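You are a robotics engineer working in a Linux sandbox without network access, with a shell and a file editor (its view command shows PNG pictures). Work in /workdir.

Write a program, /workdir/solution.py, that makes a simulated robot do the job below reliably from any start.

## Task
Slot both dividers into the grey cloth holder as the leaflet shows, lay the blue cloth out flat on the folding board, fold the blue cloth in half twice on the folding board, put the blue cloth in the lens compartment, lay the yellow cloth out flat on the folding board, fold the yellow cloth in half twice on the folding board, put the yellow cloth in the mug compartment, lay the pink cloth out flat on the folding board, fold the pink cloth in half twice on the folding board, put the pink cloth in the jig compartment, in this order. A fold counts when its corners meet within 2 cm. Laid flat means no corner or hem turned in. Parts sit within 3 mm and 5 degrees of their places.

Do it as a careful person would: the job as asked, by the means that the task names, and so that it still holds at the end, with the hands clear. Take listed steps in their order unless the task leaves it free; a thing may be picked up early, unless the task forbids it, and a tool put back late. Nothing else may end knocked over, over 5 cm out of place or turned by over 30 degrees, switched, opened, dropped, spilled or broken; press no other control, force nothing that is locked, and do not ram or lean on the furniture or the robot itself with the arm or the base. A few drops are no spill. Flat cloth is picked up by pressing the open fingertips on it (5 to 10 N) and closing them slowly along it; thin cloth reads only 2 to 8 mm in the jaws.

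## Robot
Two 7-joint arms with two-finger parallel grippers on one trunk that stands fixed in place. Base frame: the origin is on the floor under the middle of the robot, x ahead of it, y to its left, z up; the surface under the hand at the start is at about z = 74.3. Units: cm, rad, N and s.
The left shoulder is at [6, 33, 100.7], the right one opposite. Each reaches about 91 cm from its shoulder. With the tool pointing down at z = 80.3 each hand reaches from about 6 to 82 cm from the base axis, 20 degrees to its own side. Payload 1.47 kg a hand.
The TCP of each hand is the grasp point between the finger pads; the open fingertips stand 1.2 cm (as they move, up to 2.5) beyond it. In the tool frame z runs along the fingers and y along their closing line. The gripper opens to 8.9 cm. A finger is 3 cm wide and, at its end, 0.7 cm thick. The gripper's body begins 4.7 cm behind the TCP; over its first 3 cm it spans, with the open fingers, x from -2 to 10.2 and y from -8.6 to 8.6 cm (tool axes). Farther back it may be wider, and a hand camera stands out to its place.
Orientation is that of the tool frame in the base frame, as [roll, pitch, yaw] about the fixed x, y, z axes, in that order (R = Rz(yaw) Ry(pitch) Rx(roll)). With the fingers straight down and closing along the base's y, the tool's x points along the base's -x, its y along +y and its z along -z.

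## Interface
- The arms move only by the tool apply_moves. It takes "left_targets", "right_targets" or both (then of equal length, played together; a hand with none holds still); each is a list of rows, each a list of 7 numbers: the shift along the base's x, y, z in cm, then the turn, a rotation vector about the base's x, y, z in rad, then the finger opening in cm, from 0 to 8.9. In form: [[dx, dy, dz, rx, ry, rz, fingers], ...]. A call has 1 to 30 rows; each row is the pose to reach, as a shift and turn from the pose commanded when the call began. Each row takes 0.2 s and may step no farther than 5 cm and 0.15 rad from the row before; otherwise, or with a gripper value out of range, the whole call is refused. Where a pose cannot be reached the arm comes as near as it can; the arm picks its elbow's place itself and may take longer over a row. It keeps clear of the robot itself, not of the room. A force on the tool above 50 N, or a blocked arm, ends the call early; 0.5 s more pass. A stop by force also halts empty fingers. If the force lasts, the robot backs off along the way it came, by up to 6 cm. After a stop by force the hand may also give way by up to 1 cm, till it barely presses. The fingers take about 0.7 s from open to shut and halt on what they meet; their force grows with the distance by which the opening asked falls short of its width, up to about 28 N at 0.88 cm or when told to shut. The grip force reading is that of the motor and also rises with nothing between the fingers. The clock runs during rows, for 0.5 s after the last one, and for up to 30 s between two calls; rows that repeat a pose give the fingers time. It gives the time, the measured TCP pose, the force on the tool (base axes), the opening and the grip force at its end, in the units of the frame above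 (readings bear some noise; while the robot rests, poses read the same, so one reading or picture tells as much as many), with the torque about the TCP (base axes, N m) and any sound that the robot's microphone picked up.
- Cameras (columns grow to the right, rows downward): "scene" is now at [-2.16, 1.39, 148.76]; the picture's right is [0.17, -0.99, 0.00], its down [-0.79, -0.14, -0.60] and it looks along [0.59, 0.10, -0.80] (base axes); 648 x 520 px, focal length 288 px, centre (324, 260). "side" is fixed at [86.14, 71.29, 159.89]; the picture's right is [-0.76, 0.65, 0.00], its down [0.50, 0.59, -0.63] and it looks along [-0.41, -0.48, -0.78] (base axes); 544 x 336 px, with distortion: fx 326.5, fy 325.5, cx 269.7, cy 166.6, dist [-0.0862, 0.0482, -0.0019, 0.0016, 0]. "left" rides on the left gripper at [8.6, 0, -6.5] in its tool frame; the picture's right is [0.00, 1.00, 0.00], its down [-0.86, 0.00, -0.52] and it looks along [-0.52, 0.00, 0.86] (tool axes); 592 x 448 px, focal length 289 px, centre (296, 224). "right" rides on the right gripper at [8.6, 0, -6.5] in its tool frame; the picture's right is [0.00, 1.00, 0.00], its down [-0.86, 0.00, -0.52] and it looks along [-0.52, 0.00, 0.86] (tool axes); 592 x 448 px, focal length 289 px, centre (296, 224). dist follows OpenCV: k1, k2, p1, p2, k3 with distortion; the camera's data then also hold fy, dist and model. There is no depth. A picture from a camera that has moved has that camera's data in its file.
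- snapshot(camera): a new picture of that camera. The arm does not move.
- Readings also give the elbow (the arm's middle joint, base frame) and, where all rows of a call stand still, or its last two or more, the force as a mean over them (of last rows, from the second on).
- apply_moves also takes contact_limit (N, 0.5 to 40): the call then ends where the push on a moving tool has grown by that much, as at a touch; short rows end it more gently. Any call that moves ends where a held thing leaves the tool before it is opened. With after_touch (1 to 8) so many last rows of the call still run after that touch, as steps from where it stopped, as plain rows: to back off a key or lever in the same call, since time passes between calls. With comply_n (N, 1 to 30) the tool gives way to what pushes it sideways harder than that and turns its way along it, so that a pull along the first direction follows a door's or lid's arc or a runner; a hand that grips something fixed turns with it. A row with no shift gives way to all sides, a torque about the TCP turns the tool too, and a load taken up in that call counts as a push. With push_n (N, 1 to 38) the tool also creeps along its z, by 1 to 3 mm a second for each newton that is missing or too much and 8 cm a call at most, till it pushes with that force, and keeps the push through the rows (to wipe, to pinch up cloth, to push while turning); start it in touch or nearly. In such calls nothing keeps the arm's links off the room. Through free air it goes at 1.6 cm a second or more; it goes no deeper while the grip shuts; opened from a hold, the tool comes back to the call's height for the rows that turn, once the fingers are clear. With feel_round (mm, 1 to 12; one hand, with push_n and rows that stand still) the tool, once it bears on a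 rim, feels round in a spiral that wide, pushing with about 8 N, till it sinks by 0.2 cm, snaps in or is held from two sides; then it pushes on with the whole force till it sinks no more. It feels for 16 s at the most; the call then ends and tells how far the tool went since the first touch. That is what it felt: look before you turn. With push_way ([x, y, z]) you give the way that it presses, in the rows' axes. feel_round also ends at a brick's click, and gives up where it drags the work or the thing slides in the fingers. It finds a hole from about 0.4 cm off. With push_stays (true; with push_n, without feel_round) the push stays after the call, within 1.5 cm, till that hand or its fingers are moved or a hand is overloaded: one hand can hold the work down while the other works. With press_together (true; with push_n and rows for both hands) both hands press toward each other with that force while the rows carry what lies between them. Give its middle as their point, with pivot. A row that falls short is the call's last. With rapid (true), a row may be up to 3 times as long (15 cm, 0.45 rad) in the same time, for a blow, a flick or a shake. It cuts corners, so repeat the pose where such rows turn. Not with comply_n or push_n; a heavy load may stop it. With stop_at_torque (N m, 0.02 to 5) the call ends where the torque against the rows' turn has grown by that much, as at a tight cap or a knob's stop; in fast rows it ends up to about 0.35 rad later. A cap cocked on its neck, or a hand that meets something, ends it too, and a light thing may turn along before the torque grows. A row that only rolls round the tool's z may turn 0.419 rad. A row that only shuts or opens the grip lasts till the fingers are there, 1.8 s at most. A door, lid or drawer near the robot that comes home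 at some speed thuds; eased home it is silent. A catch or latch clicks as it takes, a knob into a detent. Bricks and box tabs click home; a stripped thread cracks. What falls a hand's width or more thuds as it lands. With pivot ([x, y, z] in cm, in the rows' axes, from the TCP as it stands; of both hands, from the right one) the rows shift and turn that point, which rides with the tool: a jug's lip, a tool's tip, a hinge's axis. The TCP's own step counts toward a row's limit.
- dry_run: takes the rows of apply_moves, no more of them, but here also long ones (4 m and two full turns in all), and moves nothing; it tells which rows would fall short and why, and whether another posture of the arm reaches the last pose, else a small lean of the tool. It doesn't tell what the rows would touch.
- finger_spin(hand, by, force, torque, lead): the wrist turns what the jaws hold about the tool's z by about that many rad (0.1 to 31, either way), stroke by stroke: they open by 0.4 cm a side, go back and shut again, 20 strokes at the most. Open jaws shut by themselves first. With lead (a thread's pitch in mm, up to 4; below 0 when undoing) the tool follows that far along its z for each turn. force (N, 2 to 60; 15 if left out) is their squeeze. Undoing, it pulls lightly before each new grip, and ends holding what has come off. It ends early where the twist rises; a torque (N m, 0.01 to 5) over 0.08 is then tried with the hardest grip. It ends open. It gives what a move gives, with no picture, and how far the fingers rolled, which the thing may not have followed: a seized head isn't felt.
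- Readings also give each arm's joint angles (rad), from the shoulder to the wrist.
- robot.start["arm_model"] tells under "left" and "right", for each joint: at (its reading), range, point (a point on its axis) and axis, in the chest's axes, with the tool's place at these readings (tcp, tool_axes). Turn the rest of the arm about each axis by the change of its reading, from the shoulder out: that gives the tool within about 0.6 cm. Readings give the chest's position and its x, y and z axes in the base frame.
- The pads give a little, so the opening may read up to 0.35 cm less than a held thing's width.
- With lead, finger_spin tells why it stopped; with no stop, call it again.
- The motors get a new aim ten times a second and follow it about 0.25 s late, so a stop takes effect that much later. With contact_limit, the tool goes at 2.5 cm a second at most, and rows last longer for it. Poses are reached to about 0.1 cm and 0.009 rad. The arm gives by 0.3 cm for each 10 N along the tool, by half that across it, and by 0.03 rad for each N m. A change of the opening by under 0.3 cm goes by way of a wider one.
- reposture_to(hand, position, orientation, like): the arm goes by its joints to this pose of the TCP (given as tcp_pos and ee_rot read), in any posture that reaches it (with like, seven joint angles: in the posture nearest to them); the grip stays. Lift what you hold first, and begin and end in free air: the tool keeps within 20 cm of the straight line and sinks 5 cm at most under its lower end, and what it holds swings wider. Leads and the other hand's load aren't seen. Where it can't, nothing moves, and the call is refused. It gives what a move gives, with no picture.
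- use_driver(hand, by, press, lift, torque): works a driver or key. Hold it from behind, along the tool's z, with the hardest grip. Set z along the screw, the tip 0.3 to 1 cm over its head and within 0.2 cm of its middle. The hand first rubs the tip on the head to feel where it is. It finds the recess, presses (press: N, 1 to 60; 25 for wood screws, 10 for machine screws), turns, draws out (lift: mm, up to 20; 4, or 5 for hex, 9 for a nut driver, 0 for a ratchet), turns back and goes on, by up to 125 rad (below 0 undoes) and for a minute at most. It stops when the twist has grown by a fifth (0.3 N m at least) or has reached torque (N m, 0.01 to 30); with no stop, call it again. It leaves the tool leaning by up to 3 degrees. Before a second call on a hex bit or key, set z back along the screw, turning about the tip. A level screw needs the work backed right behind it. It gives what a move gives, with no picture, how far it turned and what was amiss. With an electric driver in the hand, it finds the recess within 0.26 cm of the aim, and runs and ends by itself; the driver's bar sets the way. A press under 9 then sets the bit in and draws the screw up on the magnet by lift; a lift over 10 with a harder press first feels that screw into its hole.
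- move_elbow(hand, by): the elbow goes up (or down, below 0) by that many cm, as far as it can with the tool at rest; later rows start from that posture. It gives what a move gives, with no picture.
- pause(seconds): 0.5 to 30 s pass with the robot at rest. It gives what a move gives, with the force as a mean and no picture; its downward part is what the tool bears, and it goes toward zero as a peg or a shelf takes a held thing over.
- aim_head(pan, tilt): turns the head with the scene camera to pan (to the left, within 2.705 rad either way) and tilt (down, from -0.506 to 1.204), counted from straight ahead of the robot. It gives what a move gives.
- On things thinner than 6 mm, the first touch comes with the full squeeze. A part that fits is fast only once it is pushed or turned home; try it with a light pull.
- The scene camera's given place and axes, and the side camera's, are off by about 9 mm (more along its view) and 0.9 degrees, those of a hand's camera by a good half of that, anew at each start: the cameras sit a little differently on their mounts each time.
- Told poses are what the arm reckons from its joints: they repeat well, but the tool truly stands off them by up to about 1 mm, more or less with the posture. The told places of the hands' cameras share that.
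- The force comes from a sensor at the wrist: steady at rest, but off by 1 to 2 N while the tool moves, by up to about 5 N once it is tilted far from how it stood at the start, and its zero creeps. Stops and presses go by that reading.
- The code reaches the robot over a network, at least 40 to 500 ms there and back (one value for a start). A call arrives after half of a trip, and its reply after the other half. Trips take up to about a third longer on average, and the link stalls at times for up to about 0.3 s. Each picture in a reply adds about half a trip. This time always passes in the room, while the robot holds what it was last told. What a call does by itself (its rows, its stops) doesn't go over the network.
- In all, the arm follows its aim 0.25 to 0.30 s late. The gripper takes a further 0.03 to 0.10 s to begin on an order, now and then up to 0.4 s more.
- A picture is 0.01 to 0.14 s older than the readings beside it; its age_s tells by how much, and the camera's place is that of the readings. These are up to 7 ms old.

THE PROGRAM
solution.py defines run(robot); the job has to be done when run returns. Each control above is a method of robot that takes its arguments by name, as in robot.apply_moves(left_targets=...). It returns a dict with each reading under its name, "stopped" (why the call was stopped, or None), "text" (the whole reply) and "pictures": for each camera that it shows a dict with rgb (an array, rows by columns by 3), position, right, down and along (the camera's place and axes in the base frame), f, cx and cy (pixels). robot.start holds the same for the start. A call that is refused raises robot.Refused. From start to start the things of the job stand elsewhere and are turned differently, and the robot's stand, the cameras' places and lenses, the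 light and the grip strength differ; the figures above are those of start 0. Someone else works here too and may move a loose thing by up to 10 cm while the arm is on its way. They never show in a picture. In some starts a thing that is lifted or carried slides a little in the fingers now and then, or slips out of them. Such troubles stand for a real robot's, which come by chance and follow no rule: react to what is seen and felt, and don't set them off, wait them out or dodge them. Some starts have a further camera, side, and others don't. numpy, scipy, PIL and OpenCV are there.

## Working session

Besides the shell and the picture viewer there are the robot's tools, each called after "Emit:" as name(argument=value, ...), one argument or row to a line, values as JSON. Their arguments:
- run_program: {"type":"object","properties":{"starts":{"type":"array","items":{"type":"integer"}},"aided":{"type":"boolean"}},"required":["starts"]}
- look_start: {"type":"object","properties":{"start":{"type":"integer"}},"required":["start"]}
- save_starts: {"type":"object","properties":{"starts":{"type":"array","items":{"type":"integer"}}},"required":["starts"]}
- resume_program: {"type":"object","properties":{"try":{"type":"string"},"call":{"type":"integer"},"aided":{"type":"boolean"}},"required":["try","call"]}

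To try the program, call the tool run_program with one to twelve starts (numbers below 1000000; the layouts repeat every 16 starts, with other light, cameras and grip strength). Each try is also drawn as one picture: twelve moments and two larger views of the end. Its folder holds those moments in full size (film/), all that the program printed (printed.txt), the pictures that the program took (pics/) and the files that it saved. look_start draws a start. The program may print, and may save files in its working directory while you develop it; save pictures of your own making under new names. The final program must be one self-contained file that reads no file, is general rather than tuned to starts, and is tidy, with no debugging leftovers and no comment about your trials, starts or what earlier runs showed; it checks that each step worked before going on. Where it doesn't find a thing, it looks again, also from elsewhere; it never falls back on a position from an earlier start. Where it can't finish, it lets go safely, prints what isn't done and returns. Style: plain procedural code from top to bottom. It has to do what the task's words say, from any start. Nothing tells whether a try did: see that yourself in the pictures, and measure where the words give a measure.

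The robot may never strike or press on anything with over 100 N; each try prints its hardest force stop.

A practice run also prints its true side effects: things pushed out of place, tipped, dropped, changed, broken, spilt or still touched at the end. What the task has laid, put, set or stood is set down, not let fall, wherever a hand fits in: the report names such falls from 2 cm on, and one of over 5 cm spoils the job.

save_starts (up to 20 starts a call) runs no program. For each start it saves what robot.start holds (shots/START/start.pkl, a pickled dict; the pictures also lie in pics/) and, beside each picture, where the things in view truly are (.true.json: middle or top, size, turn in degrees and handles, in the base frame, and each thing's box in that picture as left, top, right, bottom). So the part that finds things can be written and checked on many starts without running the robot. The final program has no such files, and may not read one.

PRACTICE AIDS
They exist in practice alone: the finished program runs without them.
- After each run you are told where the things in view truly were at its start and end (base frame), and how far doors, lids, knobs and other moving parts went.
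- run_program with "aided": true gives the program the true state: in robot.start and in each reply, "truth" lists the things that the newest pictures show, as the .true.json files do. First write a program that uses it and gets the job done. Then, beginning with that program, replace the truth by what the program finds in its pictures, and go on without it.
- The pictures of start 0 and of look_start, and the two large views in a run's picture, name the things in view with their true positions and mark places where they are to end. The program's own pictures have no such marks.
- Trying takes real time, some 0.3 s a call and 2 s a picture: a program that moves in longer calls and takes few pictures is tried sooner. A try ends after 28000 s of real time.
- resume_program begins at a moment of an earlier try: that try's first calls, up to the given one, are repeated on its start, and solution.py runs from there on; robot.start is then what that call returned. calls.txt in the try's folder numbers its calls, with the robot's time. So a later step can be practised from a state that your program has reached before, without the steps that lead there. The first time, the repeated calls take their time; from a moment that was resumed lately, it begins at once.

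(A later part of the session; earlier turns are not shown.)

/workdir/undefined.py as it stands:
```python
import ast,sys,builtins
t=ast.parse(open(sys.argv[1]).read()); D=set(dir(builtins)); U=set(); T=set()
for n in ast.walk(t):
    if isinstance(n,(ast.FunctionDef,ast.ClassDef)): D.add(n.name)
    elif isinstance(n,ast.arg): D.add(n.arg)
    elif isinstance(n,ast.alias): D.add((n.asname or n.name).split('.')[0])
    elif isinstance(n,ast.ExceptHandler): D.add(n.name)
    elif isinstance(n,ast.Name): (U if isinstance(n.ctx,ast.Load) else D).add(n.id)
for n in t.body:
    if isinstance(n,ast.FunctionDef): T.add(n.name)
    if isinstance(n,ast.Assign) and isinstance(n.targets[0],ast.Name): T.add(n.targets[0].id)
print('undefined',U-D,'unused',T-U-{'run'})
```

View /workdir/view/a.png

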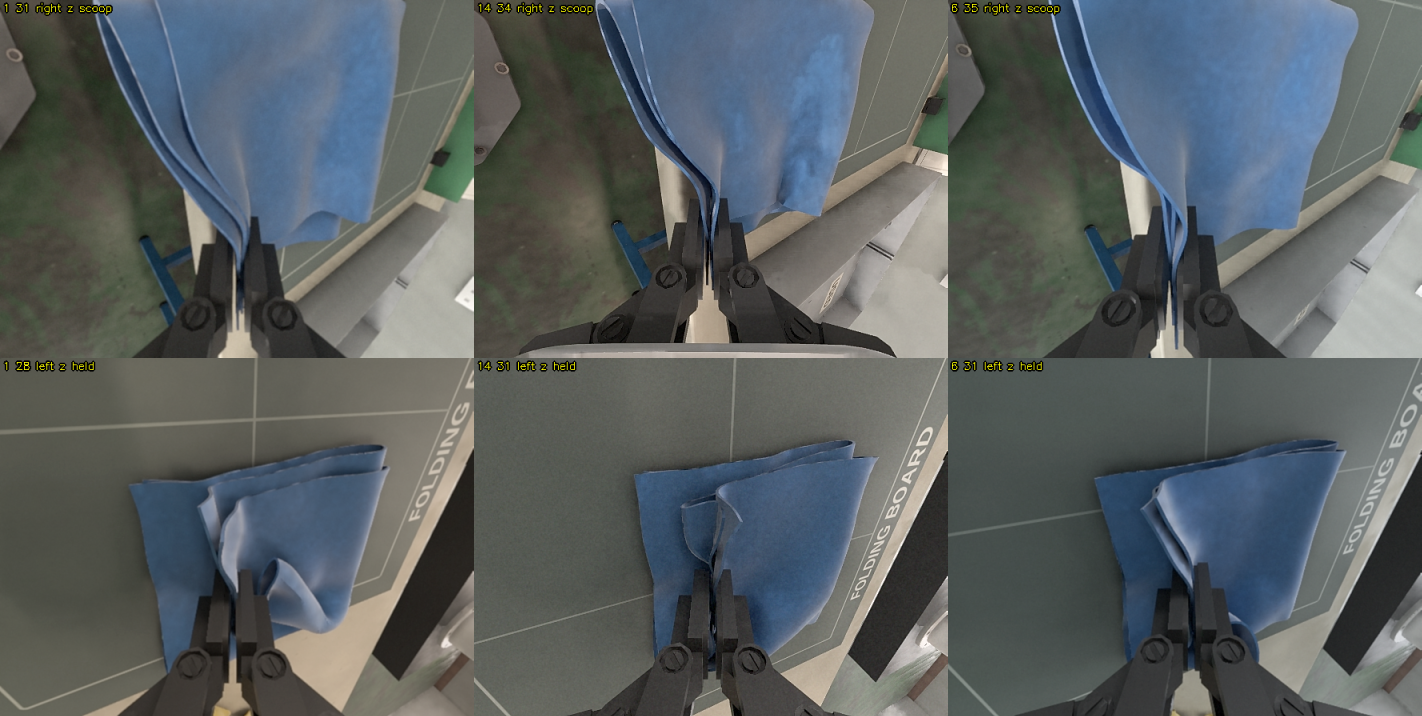

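```bash
cd /workdir && ls && wc -l src/* && cat mk.sh && cat exp/e23.py exp/once.py exp/c3.py
```

```text
__pycache__
af.py
all.py
at.sh
cc.py
colstat.py
d1.py
d2.py
d3.py
d4.py
d40.py
d40b.py
d5.py
d6.py
d7.py
d8.py
ed.py
exp
f1.py
f2.py
first.py
flat.py
flat2.py
hg.py
kn.py
last.sh
lg.py
looks.py
m39.py
marks.py
mk.py
mk.sh
mont.py
off.py
pics
pics.py
pid.py
pp.py
res.py
runs
s36.py
s38.py
s40.py
seq.py
shape.py
shots
sl.py
solution.py
src
src_017
src_018
src_025
src_035
src_036
src_038
src_040
src_042
src_045
src_046
st.py
stages.py
start0
t1.py
t10.py
t11.py
t2.py
t3.py
t4.py
t5.py
t6.py
t7.py
t8.py
t9.py
t_cal.py
t_cal2.py
undefined.py
view
zoom.py
zz.py
  113 src/00_head.py
  121 src/10_motion.py
   89 src/20_camera.py
  216 src/30_survey.py
  205 src/40_dividers.py
  129 src/45_outline.py
  434 src/50_cloth.py
  250 src/60_fold.py
   44 src/99_run.py
 1601 total
#!/bin/bash
cd /workdir; cat src/*.py exp/dbg.py "$@" > solution.py; python3 -m py_compile solution.py; python3 undefined.py solution.py; date
LIMIT, END = 420, 1500
STARTS = [130, 141, 128, 129, 132, 133, 135, 137, 142, 143, 131, 136]
def variants(job, colour, n):
    j = 3 * STARTS.index(START) + list(LABELS).index(colour)
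    V.update(shake=j % 2, lift=(0.25, 0.55)[j // 2 % 2], crease=j // 4 % 2, pin=int((j + j // 4) % 4 > 0), d2=(2.5, 3.1)[(j + j // 2 + j // 8) % 2])
def dump(job, colour):
    stage("dump", colour)
    for _ in range(3):
        o = find_cloth(job, colour, job["board"][:2]); m = middle_of(o)
        if holder_gap(job, m) < 0: return
        park(job, ["left"]); grip = pose(m, job["board"][2], 0, opening=6)
        if hover(job, {"right": grip}) and pinch(job, "right", grip, (0, 0)):
            u = from_frame(job["holder"], [8.6, -8.6, 0])[:2]; q = pose(m, 98, 0)
            move(job, {"right": [q, changed(q, xy=u), changed(q, xy=u, z=80)]}); let_cloth_go(job, ["right"]); return
        let_cloth_go(job, ["right"])
def put_away(job, colour):
    place = None; DBG["limit"] = job["reply"]["time"] + LIMIT
    try:
        for n in range(3):
            DBG["round"] = n; variants(job, colour, n); stage("L", colour)
            outline = lay_out(job, colour, place); place = job["board"][:2]
            stage("F1", colour); DBG["bad"] = 0
            outline = fold_once(job, colour, outline, n)
            if outline is not None or DBG["bad"]: break
        DBG["limit"] = 1e9
        stage("F2", colour)
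        if outline is not None: outline = fold_again(job, colour, outline)
        stage("S", colour)
        if outline is not None and stow(job, colour, outline): return
    except Unfinished as e:
        log("@FAIL", colour, e)
    DBG["limit"] = 1e9
    if colour != "pink": dump(job, colour)
def shake_out(job, *a):
    DBG["bad"] = 1
_find_cloth = find_cloth
def find_cloth(job, *a):
    if job["reply"]["time"] > END or DBG["stage"] == "L" and job["reply"]["time"] > DBG["limit"]: raise Unfinished("time")
    return _find_cloth(job, *a)
import os, json
START = int(os.getcwd().split("start")[-1].split("_")[0]) if "start" in os.getcwd() else 0
def mark(job, c, tag):
    t = truth(c + " cloth")
    if t is None: return
    with open("marks.jsonl", "a") as f:
        f.write(json.dumps(dict(start=START, c=c, round=DBG.get("round", 0), call=DBG["calls"], pic=DBG["n"], stage=DBG.get("stage"), tag=tag, K=rnd(np.array(t["own_corners"]) - job["board"][:3]), open=t["lies_open"], top=round(t["top_z"] - 74.3, 1),
            hands={h: rnd(job["pose"][h][:3] - job["board"][:3]) + [job["reply"][h + "_opening"]] for h in HANDS}, V=V, t=job["reply"]["time"])) + "\n")
def snap(job, hands, tag):
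    old = DBG.get("tag"); DBG["tag"] = "z " + tag
    for h in hands: photo(job, h)
    DBG["tag"] = old
def stage(name, c):
    DBG["stage"] = name; DBG["colour"] = c; DBG["tag"] = name + " " + c
def closeup(job, hand, c, xy, tag):
    old = DBG.get("tag"); DBG["tag"] = "c " + tag + " " + c
    look_at(job, hand, [*xy, job["board"][2]], 19)
    DBG["tag"] = old
def corners(c): return np.array(truth(c + " cloth")["own_corners"])[:, :2]
```

```bash
cd /workdir && cat src/00_head.py src/10_motion.py src/20_camera.py
```

```text
"""Slot two dividers into the cloth holder, then lay out, fold and stow three cloths.

A hand pose is the vector (x, y, z, yaw, lean x, lean y, opening): the place of the shut
fingertips, the direction in which the hand camera stands out, the angle by which the
fingers point away from straight down, and the finger opening. Units are cm, rad and N.
"""
import contextlib
import itertools

import cv2
import numpy as np
from scipy.ndimage import gaussian_filter1d, maximum_filter1d
from scipy.optimize import least_squares
from scipy.spatial.transform import Rotation

# The robot.
HANDS = ("left", "right")
SIDE = {"left": 1, "right": -1}
OTHER = {"left": "right", "right": "left"}
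TIP = 2.45              # shut fingertips beyond the TCP
WIDE = 8.9              # full finger opening
FINGER = 3.0            # width of a finger
FINGER_LINK = 5.5       # the fingers swing on links this long, and so draw back as they open
HAND_LENGTH = 27.15     # fingertips to wrist, along the tool
WRIST_OFFSET = 7.6      # tool axis to wrist
ARM_LENGTH = 64.9       # shoulder to wrist, stretched
HANDS_APART = 13.0      # least distance between the shut hands
PLATFORM = 16.1         # front edge of the plate that the arms stand on
DOWN = [0, 0, -1]
CAMERA_AT = np.array([8.6, 0.0, -6.5 - TIP])    # from the fingertips, in tool axes

# The things.
WORK_LEVEL = 74.3       # rough height of the work surface, till it has been touched
BOARD = 32.0
BOARD_THICK = 0.3
CLOTH = 26.0
GRID = 13.23            # spacing of the white lines on the folding board
HOLDER = 34.2
HOLDER_FLOOR = 0.1      # above the top of the board
DIVIDER_LENGTH = 33.8
DIVIDER_THICK = 0.4
DIVIDER_HEIGHT = 4.5
BITE = 4.7              # from a cloth's edge to the inner finger, for a pinch
INSET = 1.6             # from the other edge to the middle of the fingers
HANG = 23.0             # of a cloth, below the fingers that hold its hem
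SCOOP_ROLL = 0.62       # of the hand that grips a cloth at the table's edge
SCOOP_DEPTH = {2: 2.5, 4: 3.2}      # from the cloth's edge to those fingertips, by its layers
FLAP = 0.4              # how much farther than that the edge falls when it is turned over and let go
DIP = 0.11              # tilt at which a divider's first end goes into its slot
SLOTS = {"green": np.pi / 2, "orange": 0.0}     # in the leaflet's order, as yaw in the holder
SEARCH_PLACES = [(0, 0, 0), (0, 32, 0), (20, 32, 0), (0, 55, 0), (0, -37, 0), (20, 0, 0)]       # round the board
LABELS = {"blue": (-8.6, 8.6, 0), "yellow": (-8.6, -8.6, 0), "pink": (8.6, 8.6, 0)}
HUES = {"blue": (214, 22), "yellow": (46, 15), "pink": (350, 22), "green": (137, 28), "orange": (21, 10)}
TINTS = {"blue": (-1, 0, 1), "yellow": (0.4, 0.6, -1.2), "pink": (1, -1.5, 0.5)}      # weights of red, green, blue


class Unfinished(Exception):
    """A step of the job could not be completed."""


# ---------------------------------------------------------------- geometry

def unit(v):
    return np.asarray(v, float) / max(np.linalg.norm(v), 1e-9)


def heading(angle):
    return np.array([np.cos(angle), np.sin(angle)])


def bearing(v):
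    return np.arctan2(v[1], v[0])


def wrapped(angle, near=0.0, period=2 * np.pi):
    return near + (angle - near + period / 2) % period - period / 2


def from_frame(frame, points):
    """Base coordinates of points given in a level frame (x, y, z, yaw)."""
    return Rotation.from_euler("z", frame[3]).apply(np.array(points, float)) + frame[:3]


def into_frame(frame, points):
    return Rotation.from_euler("z", -frame[3]).apply(np.array(points, float) - frame[:3])


def pose(xy, z, yaw, lean=(0.0, 0.0), opening=0.0):
    return np.array([xy[0], xy[1], z, yaw, lean[0], lean[1], opening], float)


def changed(q, xy=None, z=None, yaw=None, lean=None, opening=None, by=None):
    q = np.array(q, float)
    for where, value in ((slice(0, 2), xy), (2, z), (3, yaw), (slice(4, 6), lean), (6, opening)):
        if value is not None:
            q[where] = value
    if by is not None:
        q[:len(by)] += by
    return q


def tool_axes(q):
    turn = Rotation.from_rotvec([q[5], -q[4], 0]) * Rotation.from_euler("z", q[3])
    return turn.as_matrix() * [1, -1, -1]


def pose_of(tip, axes, near_yaw, opening):
    down = axes[:, 2]
    lean = unit(down[:2]) * np.arctan2(np.hypot(*down[:2]), -down[2])
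    out = Rotation.from_rotvec([-lean[1], lean[0], 0]).apply(axes[:, 0].copy())
    return pose(tip, tip[2], wrapped(bearing(out), near_yaw), lean, opening)


# ---------------------------------------------------------------- moving

def connect(robot):
    """The record of all that is known of the robot and the things."""
    start = robot.start
    job = {"robot": robot, "pose": {}, "aim": {}, "shoulder": {}, "mount": {}}
    job["opening"] = {h: min(start[h + "_opening"], WIDE) for h in HANDS}
    for hand in HANDS:
        joint = np.array(start["arm_model"][hand]["point"][0])
        job["shoulder"][hand] = start["chest position"] + joint @ np.array(start["chest axes"])
    take_readings(job, start)
    return job


def take_readings(job, reply):
    job["reply"] = reply
    for hand in HANDS:
        axes = Rotation.from_euler("xyz", reply[hand + "_ee_rot"]).as_matrix()
        tip = reply[hand + "_tcp_pos"] + TIP * axes[:, 2]
        near = azimuth(job, hand, tip) + SIDE[hand] * reply[hand + "_joint angles"][6]
        job["pose"][hand] = pose_of(tip, axes, near, job["opening"][hand])
    return reply


def azimuth(job, hand, point):
    """Direction from the shoulder to a point: the yaw at which the wrist is in mid range."""
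    return bearing(np.asarray(point)[:2] - job["shoulder"][hand][:2])


def stretch(job, hand, q):
    """Distance from the shoulder to the wrist at a pose."""
    down = tool_axes(q)[:, 2]
    span = q[:3] - HAND_LENGTH * down - job["shoulder"][hand]
    along = span @ down
    return np.hypot(along, np.linalg.norm(span - along * down) - WRIST_OFFSET)


def within_reach(job, hand, q):
    """The pose, leaning no more than the arm needs to get there."""
    q = np.array(q, float)
    for _ in range(25):
        if stretch(job, hand, q) < ARM_LENGTH - 2.5:
            break
        q[4:6] += 0.03 * heading(azimuth(job, hand, q))
    return q


def fell_short(reply):
    return bool(reply["stopped"]) or "out of reach" in reply["text"]


def send(job, rows, **options):
    for hand in rows:
        job["opening"][hand] = rows[hand][-1][6]
        job["aim"].pop(hand, None)
    targets = {h + "_targets": np.array(rows[h], float).tolist() for h in rows}
    return take_readings(job, job["robot"].apply_moves(**targets, **options))


def row_between(start, end):
    first, last = tool_axes(start), tool_axes(end)
    shift = end[:3] - start[:3] - TIP * (last - first)[:, 2]
    return [*shift, *Rotation.from_matrix(last @ first.T).as_rotvec(), np.clip(end[6], 0, WIDE)]


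def commanded(job, hand):
    """The pose that the hand was last told to take, as far as that is known."""
    return job["aim"].get(hand, job["pose"][hand])


def move(job, ways, step=4.3, turn=0.13, hold=0, **options):
    """Take each hand through its poses, in time with the other. True if it got to the end."""
    ways = {h: np.vstack([commanded(job, h), way]) for h, way in ways.items()}
    legs = np.diff(np.array(list(ways.values())), axis=1)
    counts = np.maximum(np.linalg.norm(legs[..., :3], axis=2) / step,
                        np.linalg.norm(legs[..., 3:6], axis=2) / turn).max(axis=0)
    times = [i + k / n for i, n in enumerate(counts.astype(int) + 1) for k in range(1, n + 1)]
    times += times[-1:] * hold
    for part in np.array_split(times, (len(times) + 29) // 30):
        poses = {h: np.transpose([np.interp(part, range(len(way)), c) for c in way.T]) for h, way in ways.items()}
        rows = {h: [row_between(commanded(job, h), q) for q in poses[h]] for h in ways}
        if fell_short(send(job, rows, **options)):
            return False
        for hand in ways:
            lag = job["pose"][hand] - poses[hand][-1]
            if np.abs(lag[:3]).max() < 0.25 and np.abs(lag[3:6]).max() < 0.025:
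                job["aim"][hand] = poses[hand][-1] + 0.4 * lag
    return True


def set_fingers(job, hands, opening, rows=1, **options):
    """Open or shut the fingers evenly over some rows, with the arms at rest."""
    steps = {h: np.linspace(job["opening"][h], opening, rows + 1)[1:] for h in hands}
    return send(job, {h: [[0] * 6 + [w] for w in steps[h]] for h in hands}, **options)


def touch_down(job, hand, lowest, force=3.0, step=0.25):
    """Lower the hand till it meets something. The fingertips' height then, or None."""
    if move(job, {hand: changed(commanded(job, hand), z=lowest)}, step=step, contact_limit=force):
        return None
    return job["pose"][hand][2]


def rise(job, hands, z, **options):
    move(job, {h: changed(commanded(job, h), z=max(z, job["pose"][h][2])) for h in hands}, **options)


def untwist(job, hand):
    """Bring an arm that has wound itself up back to its plain posture, with the hand where it is."""
    joints = job["reply"][hand + "_joint angles"]
    if abs(joints[2]) > 1.2 or abs(joints[4]) > 1.2:
        q = job["pose"][hand]
        ahead = azimuth(job, hand, q)
        like = [ahead, 0, 0, joints[3], 0, abs(joints[5]), SIDE[hand] * (q[3] - ahead)]
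        with contextlib.suppress(job["robot"].Refused):
            take_readings(job, job["robot"].reposture_to(
                hand=hand, position=job["reply"][hand + "_tcp_pos"], orientation=job["reply"][hand + "_ee_rot"],
                like=[float(angle) for angle in like]))
            job["aim"].pop(hand, None)


# ---------------------------------------------------------------- seeing

def photo(job, camera):
    return dict(job["robot"].snapshot(camera=camera)["pictures"][camera], camera=camera)


def mounted(picture, mounts):
    """The picture with its camera's place and axes corrected for how it sits on its mount."""
    mount = mounts.get(picture["camera"], np.zeros(6))
    axes = np.column_stack([picture["right"], picture["down"], picture["along"]])
    return dict(picture, eye=picture["position"] + axes @ mount[:3],
                axes=axes @ Rotation.from_rotvec(mount[3:6]).as_matrix())


def look(job, camera):
    return mounted(photo(job, camera), job["mount"])


def project(view, points):
    local = (np.asarray(points, float) - view["eye"]) @ view["axes"]
    return local[..., :2] / np.maximum(local[..., 2:], 1e-3) * view["f"] + [view["cx"], view["cy"]] - 0.5


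def rays(view, pixels):
    flat = (np.asarray(pixels, float) + 0.5 - [view["cx"], view["cy"]]) / view["f"]
    return np.concatenate([flat, np.ones_like(flat[..., :1])], axis=-1) @ view["axes"].T


def on_level(view, pixels, z):
    way = rays(view, pixels)
    return view["eye"] + way * (z - view["eye"][2]) / way[..., 2:]


def in_picture(view, pixels, margin=2):
    size = np.array(view["rgb"].shape[1::-1])
    return np.all((pixels >= margin) & (pixels <= size - 1 - margin), axis=-1)


def level_grid(low, high, z, per_cm):
    """Points of a level rectangle, with x along the columns and y along the rows."""
    xs, ys = np.meshgrid(*(np.arange(a, b, 1 / per_cm) for a, b in zip(low, high)))
    return np.dstack([xs, ys, np.full_like(xs, z)])


def resample(view, image, points):
    """What an image of this view shows at a grid of points, and which of them it shows."""
    pixels = np.clip(project(view, points), -9, 9999).astype(np.float32)
    return cv2.remap(image, pixels[..., 0], pixels[..., 1], cv2.INTER_LINEAR), in_picture(view, pixels)


def viewing_pose(job, hand, target, height, yaw, slant):
    """A pose whose camera looks down on the target past the open fingers, as steeply as it can."""
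    target = np.asarray(target, float)[:3]
    outward = heading(azimuth(job, hand, target))
    for more in np.arange(0, 0.8, 0.04):
        q = pose((0, 0), 0, yaw, 0.33 * heading(yaw) + slant + more * outward, WIDE)
        axes = tool_axes(q)
        q[:3] = target - axes @ (height * np.array([-np.sin(0.33), 0, np.cos(0.33)]) + CAMERA_AT)
        if stretch(job, hand, q) < ARM_LENGTH - 3:
            break
    return q


def look_at(job, hand, target, height=34.0, yaw=None, slant=(0.0, 0.0)):
    ahead = azimuth(job, hand, target)
    yaw = ahead if yaw is None else wrapped(yaw, ahead)
    move(job, {hand: viewing_pose(job, hand, target, height, yaw, slant)}, hold=2)
    return look(job, hand)


def colourfulness(view, colour):
    """Per pixel, the saturation if the hue is that of the named colour, and else zero."""
    hue, spread = HUES[colour]
    hsv = cv2.cvtColor(cv2.GaussianBlur(view["rgb"].astype(np.float32), (0, 0), 0.7), cv2.COLOR_RGB2HSV)
    near = np.abs(wrapped(hsv[..., 0], hue, 360) - hue) < spread
    return hsv[..., 1] * near * (hsv[..., 2] > 20)


def patches(mask, least):
    """Outlines of a mask's patches of at least so many pixels, the largest first."""
    found = cv2.findContours(mask.astype(np.uint8), cv2.RETR_EXTERNAL, cv2.CHAIN_APPROX_NONE)[0]
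    return sorted((c[:, 0] for c in found if cv2.contourArea(c) >= least), key=cv2.contourArea, reverse=True)


def middle_of(outline):
    moments = cv2.moments(np.asarray(outline, np.float32))
    return np.array([moments["m10"], moments["m01"]]) / moments["m00"]
```

```bash
cd /workdir && cat src/30_survey.py src/99_run.py
```

```text
# ---------------------------------------------------------------- board and holder

def thin_lines(view):
    """Per pixel, how much brighter it is than a dark, grey ground close around it."""
    grey = cv2.GaussianBlur(view["rgb"].astype(np.float32).mean(axis=2), (0, 0), 0.7)
    ground = cv2.morphologyEx(grey, cv2.MORPH_OPEN, np.ones((7, 7)))
    return (grey - ground) / (ground + 10)


def find_board(view, z):
    """The folding board's frame, from its white grid, or None."""
    points = level_grid((5, -90), (100, 90), z, 4)
    lines, _ = resample(view, thin_lines(view), points)
    lines = cv2.GaussianBlur(np.minimum(lines, 0.12), (0, 0), 1.2)[::2, ::2]
    patch = level_grid((-20, -20), (20.1, 20.1), 0, 2)
    best, frame = 0.7, None
    for yaw in np.radians(np.arange(-44, 46, 2)):
        local = np.abs(into_frame(np.array([0, 0, 0, yaw]), patch.reshape(-1, 3))[:, :2])
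        off = np.minimum(local, np.abs(local - GRID)).min(axis=1)
        inside = local.max(axis=1) < GRID + 1
        pattern = np.exp(-(off / 0.6) ** 2) * inside
        pattern = (pattern - pattern[inside].mean()) * inside
        pattern = (pattern / pattern[pattern > 0].sum() / 0.04).reshape(patch.shape[:2])
        _, score, _, (i, j) = cv2.minMaxLoc(cv2.filter2D(lines, -1, pattern, borderType=cv2.BORDER_CONSTANT))
        if score > best:
            best, frame = score, np.append(points[2 * j, 2 * i], yaw)
    return frame


def board_crossings(view, frame):
    """The crossings of the board's white lines, as pairs of place on the board and pixel."""
    lines = thin_lines(view)
    across = np.arange(-0.9, 0.91, 0.03)
    along = np.concatenate([np.arange(-11.5, -1, 0.1), np.arange(1.1, 11.55, 0.1)])
    fitted = {}
    for axis, place in itertools.product((0, 1), (-GRID, 0, GRID)):
        local = np.zeros((len(along), len(across), 3))
        local[..., axis], local[..., 1 - axis] = np.meshgrid(place + across, along)
        strip, seen = resample(view, lines, from_frame(frame, local.reshape(-1, 3)).reshape(local.shape))
        strip = gaussian_filter1d(strip.reshape(-1, 7, len(across)).mean(axis=1), 2, axis=1)
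        good = seen.reshape(len(strip), -1).all(axis=1) & (strip.max(axis=1) - np.median(strip, axis=1) > 0.06)
        weight = np.maximum(strip - 0.6 * strip.max(axis=1, keepdims=True), 0) + 1e-9
        found, at = weight @ across / weight.sum(axis=1), along.reshape(-1, 7).mean(axis=1)
        for slack in (0.4, 0.15, 0.06, 0.06):
            if good.sum() < 17:
                break
            line = np.polyfit(at[good], found[good], 1)
            good &= np.abs(np.polyval(line, at) - found) < slack
        else:
            fitted[axis, place] = line + [0, place]
    pairs = []
    for x, y in itertools.product((-GRID, 0, GRID), repeat=2):
        if (0, x) in fitted and (1, y) in fitted:
            (a, b), (c, d) = fitted[0, x], fitted[1, y]
            crossing = np.append(np.linalg.solve([[1, -a], [-c, 1]], [b, d]), 0)
            pairs.append(((x, y, 0), project(view, from_frame(frame, crossing))))
    return pairs


def find_labels(view, z):
    """The middles of the coloured labels on the holder's floor that this view shows whole."""
    found = {}
    for colour in LABELS:
        for outline in patches(colourfulness(view, colour) > (0.42 if colour == "yellow" else 0.3), 60):
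            if not in_picture(view, outline).all():
                continue
            hull = cv2.convexHull(on_level(view, outline, z)[:, :2].astype(np.float32))
            short, long = sorted(cv2.minAreaRect(hull)[1])
            if abs(short - 4) < 0.9 and abs(long - 10) < 1 and cv2.contourArea(hull) > 0.85 * short * long:
                found[colour] = np.append(middle_of(hull), z)
    return found


def holder_frame(labels):
    """The holder's frame from two or three of its labels, or None if they do not fit it."""
    if len(labels) < 2:
        return None
    seen = np.array(list(labels.values()))
    own = np.array([LABELS[colour] for colour in labels])
    a, b = (own - own.mean(axis=0)) @ [1, 1j, 0], (seen - seen.mean(axis=0)) @ [1, 1j, 0]
    frame = np.array([0, 0, 0, np.angle(np.vdot(a, b))])
    frame[:3] = (seen - from_frame(frame, own)).mean(axis=0)
    return frame if np.abs(seen - from_frame(frame, own)).max() < 1.0 else None


def calibrate(job, sightings):
    """Fit both hand cameras' mounts and the frames of board and holder to all sightings."""
    def unpack(x):
        mounts = {"left": x[:6], "right": x[6:12]}
        return mounts, {"board": np.insert(x[12:15], 2, job["board"][2]), "holder": x[15:19]}

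    def misfit(x):
        mounts, frames = unpack(x)
        errors = [x[:12] / np.tile([0.6, 0.6, 0.6, 0.012, 0.012, 0.012], 2) * 1.5]
        for picture, thing, pairs in sightings:
            own, pixels = map(np.array, zip(*pairs))
            errors.append((project(mounted(picture, mounts), from_frame(frames[thing], own)) - pixels).ravel())
        return np.concatenate(errors)

    first = np.concatenate([np.zeros(12), job["board"][[0, 1, 3]], job["holder"]])
    fit = least_squares(misfit, first, loss="soft_l1", x_scale="jac")
    job["mount"], frames = unpack(fit.x)
    job.update(frames)
    return np.median(np.abs(fit.fun[12:]))


def parked(job, hand):
    """A pose that leaves the board to the other hand and in view of the head."""
    place = from_frame(job["board"], [-3, 36 * SIDE[hand], 30])
    return pose(place, place[2], azimuth(job, hand, place), opening=WIDE)


def park(job, hands=HANDS):
    ways = {h: parked(job, h) for h in hands}
    ways = {h: q for h, q in ways.items() if np.linalg.norm((q - job["pose"][h])[:3]) > 2}
    if ways:
        move(job, ways)
    for hand in hands:
        untwist(job, hand)


def head_search(job, finder):
    """What the finder makes of the head's picture, turning the head if need be, or None."""
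    found = finder(look(job, "scene"))
    if found is None:
        first = job["reply"]["head pan, tilt"]
        for pan in (0.45, -0.45, 0.9, -0.9):
            job["robot"].aim_head(pan=first[0] + pan, tilt=first[1])
            found = finder(look(job, "scene"))
            if found is not None:
                break
        job["robot"].aim_head(pan=first[0], tilt=first[1])
    return found


def hand_search(job, finder, places):
    """What the finder makes of a close look at one of these places, or None."""
    for place in places:
        hand = min(HANDS, key=lambda h: np.linalg.norm(parked(job, h)[:3] - place))
        park(job, [OTHER[hand]])
        found = finder(look_at(job, hand, place, 46))
        if found is not None:
            return found
    return None


def locate_board(job):
    def finder(view):
        return find_board(view, WORK_LEVEL)

    for _ in range(3):
        job["board"] = head_search(job, finder)
        if job["board"] is not None:
            return
        move(job, {h: changed(job["pose"][h], by=(0, 15 * SIDE[h], 0)) for h in HANDS})
    raise Unfinished("the folding board is not to be seen")


def locate_holder(job):
    def finder(view):
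        return holder_frame(find_labels(view, job["board"][2]))

    job["holder"] = head_search(job, finder)
    if job["holder"] is None:
        job["holder"] = hand_search(job, finder, from_frame(job["board"], [[0, y, 0] for y in (-35, -50, 35)]))
    if job["holder"] is None:
        raise Unfinished("the cloth holder is not to be seen")


def views_round(job, hand, frame, height):
    """Looks at a place from both sides with the hand turned alike, and from above with it turned."""
    ahead = azimuth(job, hand, frame)
    for swing, aside in ((-1.3, 0), (0, -12), (0, 12), (1.3, 0)):
        target = frame[:3] + np.append(aside * heading(ahead + np.pi / 2), 0)
        yield look_at(job, hand, target, height, ahead + swing, -0.1 * heading(ahead + swing))


def front_edge(job, pictures):
    """Where the table ends in front of the board: the place along the board's x at which the brightness jumps."""
    local = level_grid((-28, -14), (-BOARD / 2 - 0.7, 14), -BOARD_THICK, 10)
    points = from_frame(job["board"], local.reshape(-1, 3)).reshape(local.shape)
    jumps = 0
    for picture in pictures:
        grey, seen = resample(mounted(picture, job["mount"]), picture["rgb"].astype(np.float32).mean(axis=2), points)
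        jumps += (np.diff(grey, axis=1) * (seen[:, 1:] & seen[:, :-1])).sum(axis=0)
    return local[0, np.abs(gaussian_filter1d(jumps, 1)).argmax(), 0] + 0.05


def survey(job):
    """Find board and holder, feel the board's height and calibrate the hand cameras on them."""
    locate_board(job)
    park(job)
    locate_holder(job)
    sightings = []
    job["level"] = {}
    for hand in HANDS:
        park(job, [OTHER[hand]])
        for view in views_round(job, hand, job["board"], 38):
            seen = find_board(view, job["board"][2])
            if seen is not None and np.linalg.norm(seen - job["board"]) < 7:
                job["board"] = seen
                sightings.append((view, "board", board_crossings(view, seen)))
        move(job, {hand: within_reach(job, hand, pose(job["board"], job["board"][2] + 3, job["pose"][hand][3] - 0.7))})
        touch_down(job, hand, job["board"][2] - 3, step=0.45)
        job["level"][hand] = job["pose"][hand][2]
        rise(job, [hand], job["level"][hand] + 15)
    for view in views_round(job, "right", job["holder"], 30):
        labels = find_labels(view, job["holder"][2])
        sightings.append((view, "holder", [(LABELS[c], project(view, labels[c])) for c in labels]))
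    job["board"][2] = np.mean(list(job["level"].values()))
    job["table"] = job["board"][2] - BOARD_THICK
    if calibrate(job, [s for s in sightings if s[2]]) > 2:
        raise Unfinished("the views of board and holder do not agree")
    job["front"] = front_edge(job, [picture for picture, thing, _ in sightings if thing == "board"])


# ---------------------------------------------------------------- the job

def put_away(job, colour):
    """Lay a cloth out, fold it twice and stow it. After a step that did not come out well, begin it anew."""
    place = None
    for attempt in range(8):
        DBG["round"] = attempt; variants(job, colour, attempt); stage("L", colour)  #D
        outline = lay_out(job, colour, place)
        place = job["board"][:2]
        stage("F1", colour)  #D
        outline = fold_once(job, colour, outline, attempt)
        stage("F2", colour)  #D
        if outline is not None:
            outline = fold_again(job, colour, outline)
        stage("S", colour)  #D
        if outline is not None and stow(job, colour, outline):
            return
    raise Unfinished("its folds would not come out well")


def let_all_go(job):
    """Set down whatever a hand still holds, open the fingers and take the hands up."""
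    for hand in HANDS:
        if job["opening"][hand] == 0 and job["reply"][hand + "_opening"] > 0.02:
            touch_down(job, hand, WORK_LEVEL + 1.5, step=0.5)
        set_fingers(job, [hand], max(job["opening"][hand], 2.4), 3)
        rise(job, [hand], WORK_LEVEL + 20, step=2)


def run(robot):
    job = connect(robot)
    steps = [(f"slot the {colour} divider", slot_divider, colour) for colour in SLOTS]
    steps += [(f"lay out, fold and stow the {colour} cloth", put_away, colour) for colour in LABELS]
    try:
        survey(job)
        while steps:
            _, step, colour = steps[0]
            step(job, colour)
            steps.pop(0)
        park(job)
    except (Unfinished, robot.Refused) as trouble:
        log("@FAIL", trouble)  #D
        let_all_go(job)
        print(f"Stopped, as {trouble}. Not done: " + "; ".join(text for text, _, _ in steps))
```

```bash
cd /workdir && cat src/40_dividers.py
```

```text
# ---------------------------------------------------------------- dividers

def find_divider(view, colour, z, slack):
    """The middle and yaw of a divider's top edge, if it is seen whole near this height, or None."""
    points = level_grid(view["eye"][:2] - (40, 95), view["eye"][:2] + 95, z, 3)
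    strength = colourfulness(view, colour) / 0.3
    if colour == "orange":      # its glow tints the table and the dark rack
        strength *= 0.55 * (view["rgb"][..., 0] > 0.33 * np.median(view["rgb"]))
    strength = cv2.morphologyEx(strength, cv2.MORPH_CLOSE, np.ones((5, 5)))
    for outline in patches(resample(view, strength, points)[0] > 1, 100):
        rough = points[outline[:, 1], outline[:, 0], :2]
        short, long = sorted(cv2.minAreaRect(rough.astype(np.float32))[1])
        if short > 12 or abs(long - DIVIDER_LENGTH) > slack + 3:
            continue
        fine = level_grid(rough.min(axis=0) - 1, rough.max(axis=0) + 1, z, 20)
        outline = patches(resample(view, strength, fine)[0] > 1, 0)[0]
        edge = fine[outline[:, 1], outline[:, 0], :2] - view["eye"][:2]
        along = np.linalg.svd(edge - edge.mean(axis=0), full_matrices=False)[2][0]
        away = np.array([-along[1], along[0]])
        away *= np.sign(edge.mean(axis=0) @ away)
        u, v = edge @ along, edge @ away
        far = (v > v.mean()) & (np.abs(u - u.mean()) < 13)
        for limit in (0.4, 0.2, 0.1):
            line = np.polyfit(u[far], v[far], 1)
            off = np.abs(np.polyval(line, u) - v)
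            far = (v > v.mean()) & (off < max(limit * slack, np.percentile(off, 5)))
        ends = u[off < 0.4 * slack]
        if far.sum() < 400 or abs(np.ptp(ends) - DIVIDER_LENGTH) > slack:
            continue
        mid = (ends.min() + ends.max()) / 2
        middle = view["eye"][:2] + mid * along + (np.polyval(line, mid) - DIVIDER_THICK / 2) * away
        return np.array([*middle, z, bearing(along + line[0] * away)])
    return None


def divider_view(job, hand, frame):
    """A close look at a divider, from a little before its face."""
    facing = wrapped(frame[3] + np.pi / 2, azimuth(job, hand, frame), np.pi)
    return look_at(job, hand, frame[:3] - np.append(5 * heading(facing), 0), 30, facing, 0.17 * heading(facing))


def edge_grip(top, yaw, offset, lean, pitch=0.0):
    """The pose that holds an upright divider by its top edge, some way back from its middle."""
    along = np.append(heading(yaw), 0)
    axes = Rotation.from_rotvec(pitch * along).as_matrix() @ tool_axes(pose(top, 0, yaw, lean * along))
    return pose_of(top[:3] - offset * along - [0, 0, 2.6 - lean], axes, yaw, 0)


def plan_divider(job, frame, seat):
    """Hand, grip and seated pose for a divider, with the hand as upright as its reach allows."""
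    def comfortable(hand, q):
        return 21 < stretch(job, hand, q) < ARM_LENGTH - 1.2 and abs(q[3] - azimuth(job, hand, q)) < 2.5

    def yaws(hand, place):
        ahead = azimuth(job, hand, place)
        return sorted((wrapped(place[3] + flip, ahead) for flip in (0, np.pi)), key=lambda yaw: abs(yaw - ahead))

    holds = itertools.product(HANDS, (3.5, 5, 6.5, 8, 9.5), np.arange(0, 0.61, 0.1), np.arange(-8, 9) * 0.03)
    for hand, offset, lean, pitch in sorted(holds, key=lambda h: 3 * SIDE[h[0]] + h[1] / 6 + 2 * h[2] + 90 * h[3] ** 2):
        pairs = itertools.product(yaws(hand, frame), yaws(hand, seat))
        for yaw, seat_yaw in sorted(pairs, key=lambda pair: round(abs(pair[0] - pair[1]) / 1.5)):
            grip, seated = edge_grip(frame, yaw, offset, lean, pitch), edge_grip(seat, seat_yaw, offset, lean)
            if comfortable(hand, grip) and comfortable(hand, dipped(seated, seat, DIP, 0)):
                return hand, grip, seated
    raise Unfinished("it stands out of reach")


def holds_divider(job, hand):
    return abs(job["reply"][hand + "_opening"] - DIVIDER_THICK) < 0.25


def dipped(q, seat, tilt, depth):
    """A seated pose, raised and tipped so that the divider's near end is this deep under the rim."""
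    along = np.append(heading(q[3]), 0)
    corner = seat[:3] - DIVIDER_LENGTH / 2 * along - [0, 0, DIVIDER_HEIGHT]
    turn = Rotation.from_rotvec(tilt * np.cross(along, [0, 0, 1]))
    tip = corner + turn.apply(q[:3] - corner) + [0, 0, DIVIDER_HEIGHT - depth]
    return pose_of(tip, turn.as_matrix() @ tool_axes(q), q[3], 0)


def fetch_divider(job, hand, grip, seated, seat):
    """Pick the divider up and bring it over its slots. True if it is still held there."""
    park(job, [OTHER[hand]])
    ready = changed(grip, opening=2.4)
    move(job, {hand: [changed(ready, by=(*-4 * heading(azimuth(job, hand, grip)), 11)), changed(ready, by=(0, 0, 4))]})
    if not move(job, {hand: ready}, step=1, contact_limit=6):
        return False
    set_fingers(job, [hand], 0, 3)
    if not holds_divider(job, hand):
        return False
    move(job, {hand: changed(grip, by=(0, 0, 2.5))}, step=0.8)
    along = heading(seated[3])
    offset, lean = (seat - seated[:4])[:2] @ along, seated[4:6] @ along
    over = [edge_grip(seat + [0, 0, 6.5, 0], yaw, offset, lean) for yaw in np.linspace(grip[3], seated[3], 6)]
    move(job, {hand: [changed(grip, z=over[0][2]), *over]}, step=3.5)
    return holds_divider(job, hand)


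def pitching_torque(job, hand):
    """The torque on the hand that would turn a held divider in its own plane."""
    return np.array(job["reply"][hand + "_ft_torque"]) @ tool_axes(job["pose"][hand])[:, 1]


def insert_divider(job, hand, seated, seat):
    """Dip the near end into its slot, keep it against the wall and lower the far end into the other."""
    back = -np.append(heading(seated[3]), 0)
    first = changed(dipped(seated, seat, DIP, 1.1), by=-0.3 * back)
    move(job, {hand: changed(first, by=(0, 0, 2.2))}, step=0.7, hold=2)
    free = pitching_torque(job, hand)
    move(job, {hand: first}, step=0.5, hold=2)
    if abs(pitching_torque(job, hand) - free) > 0.24:
        return False
    if move(job, {hand: changed(first, by=1.2 * back)}, step=0.06, contact_limit=3):
        return False
    shift = (job["pose"][hand] - first)[:3] @ back - 0.3
    level = changed(dipped(seated, seat, 0, 1.3), by=(shift + 0.12) * back)
    move(job, {hand: level}, step=0.2, turn=0.012, push_n=3, push_way=back.tolist())
    level = changed(job["pose"][hand], by=-0.06 * back)
    move(job, {hand: changed(level, z=seated[2] - 0.3)}, step=0.3, comply_n=1.5, contact_limit=12)
    return holds_divider(job, hand) and job["pose"][hand][2] < seated[2] + 0.9


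def let_divider_go(job, hand):
    set_fingers(job, [hand], 2.4, 3)
    rise(job, [hand], job["pose"][hand][2] + 4, step=1.5)


def stand_on_board(job, hand, seated, seat):
    """Stand the held divider on the folding board, from where it can be picked up anew."""
    along = heading(seated[3])
    offset, lean = (seat - seated[:4])[:2] @ along, seated[4:6] @ along
    yaw = wrapped(job["board"][3] + np.pi / 2, azimuth(job, hand, job["board"]), np.pi)
    rise(job, [hand], seated[2] + 9, step=0.8)
    way = [edge_grip(seat + [0, 0, 9, 0], a, offset, lean) for a in np.linspace(seated[3], yaw, 6)]
    stood = edge_grip(job["board"] + [0, 0, DIVIDER_HEIGHT, 0], yaw, offset, lean)
    move(job, {hand: [*way, changed(stood, by=(0, 0, 9)), changed(stood, by=(0, 0, 3))]})
    touch_down(job, hand, stood[2] - 1, force=9)


def pressed_home(job, seat):
    """Press on both ends of a divider. True if they are both level with the holder's rim."""
    yaw = wrapped(seat[3] + np.pi / 2, azimuth(job, "right", seat), np.pi)
    rise(job, ["right"], seat[2] + 6)
    for end in (-13, 13):
        over = within_reach(job, "right", pose(seat[:2] + end * heading(seat[3]), seat[2] + 6, yaw))
        move(job, {"right": [over, changed(over, z=seat[2] + 1.2)]})
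        top = touch_down(job, "right", seat[2] - 0.7, force=8)
        rise(job, ["right"], seat[2] + 6)
        if top is None or top > seat[2] + 0.38:
            return False
    return True


def sits_in_slots(job, colour, seat):
    frame = find_divider(divider_view(job, "right", seat), colour, seat[2], 1.5)
    if frame is None:
        return False
    askew = abs(wrapped(frame[3] - seat[3], 0, np.pi)) * DIVIDER_LENGTH / 2
    return abs(into_frame(seat, frame[:3])[1]) + askew < 0.55 and pressed_home(job, frame)


def locate_divider(job, colour):
    """Where a divider stands, from a close look, or None."""
    top = job["board"][2] + DIVIDER_HEIGHT

    def finder(view):
        return find_divider(view, colour, top, 5)

    park(job)
    frame = head_search(job, finder)
    if frame is None:
        places = from_frame(job["board"], [[16, 0, 0], [16, -20, 0], [16, 20, 0]])
        frame = hand_search(job, finder, [*places, job["holder"][:3]])
    for _ in range(3):
        if frame is None:
            break
        view = divider_view(job, "right", frame)
        close = find_divider(view, colour, top, 1.5)
        if close is not None and np.linalg.norm((close - frame)[:2]) < 5:
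            return close
        frame = finder(view)
    return None


def slot_divider(job, colour):
    home = job["holder"] + [0, 0, 0, SLOTS[colour]]
    home[2] = job["level"]["right"] + HOLDER_FLOOR + DIVIDER_HEIGHT
    for aside, askew in ((0, 0), (0, 0), (0, 1), (0, -1), (1, 0), (-1, 0), (0, 0), (0, 0)):
        frame = locate_divider(job, colour)
        if frame is None:
            continue
        seat = home + [*0.25 * aside * heading(home[3] + np.pi / 2), 0, 0.015 * askew]
        hand, grip, seated = plan_divider(job, frame, seat)
        inserted = fetch_divider(job, hand, grip, seated, seat) and insert_divider(job, hand, seated, seat)
        if not inserted and holds_divider(job, hand):
            stand_on_board(job, hand, seated, seat)
        let_divider_go(job, hand)
        rise(job, [hand], home[2] + 8)
        if inserted:
            park(job, ["left"])
            if sits_in_slots(job, colour, seat):
                return
    raise Unfinished("it would not go into its slots")
```

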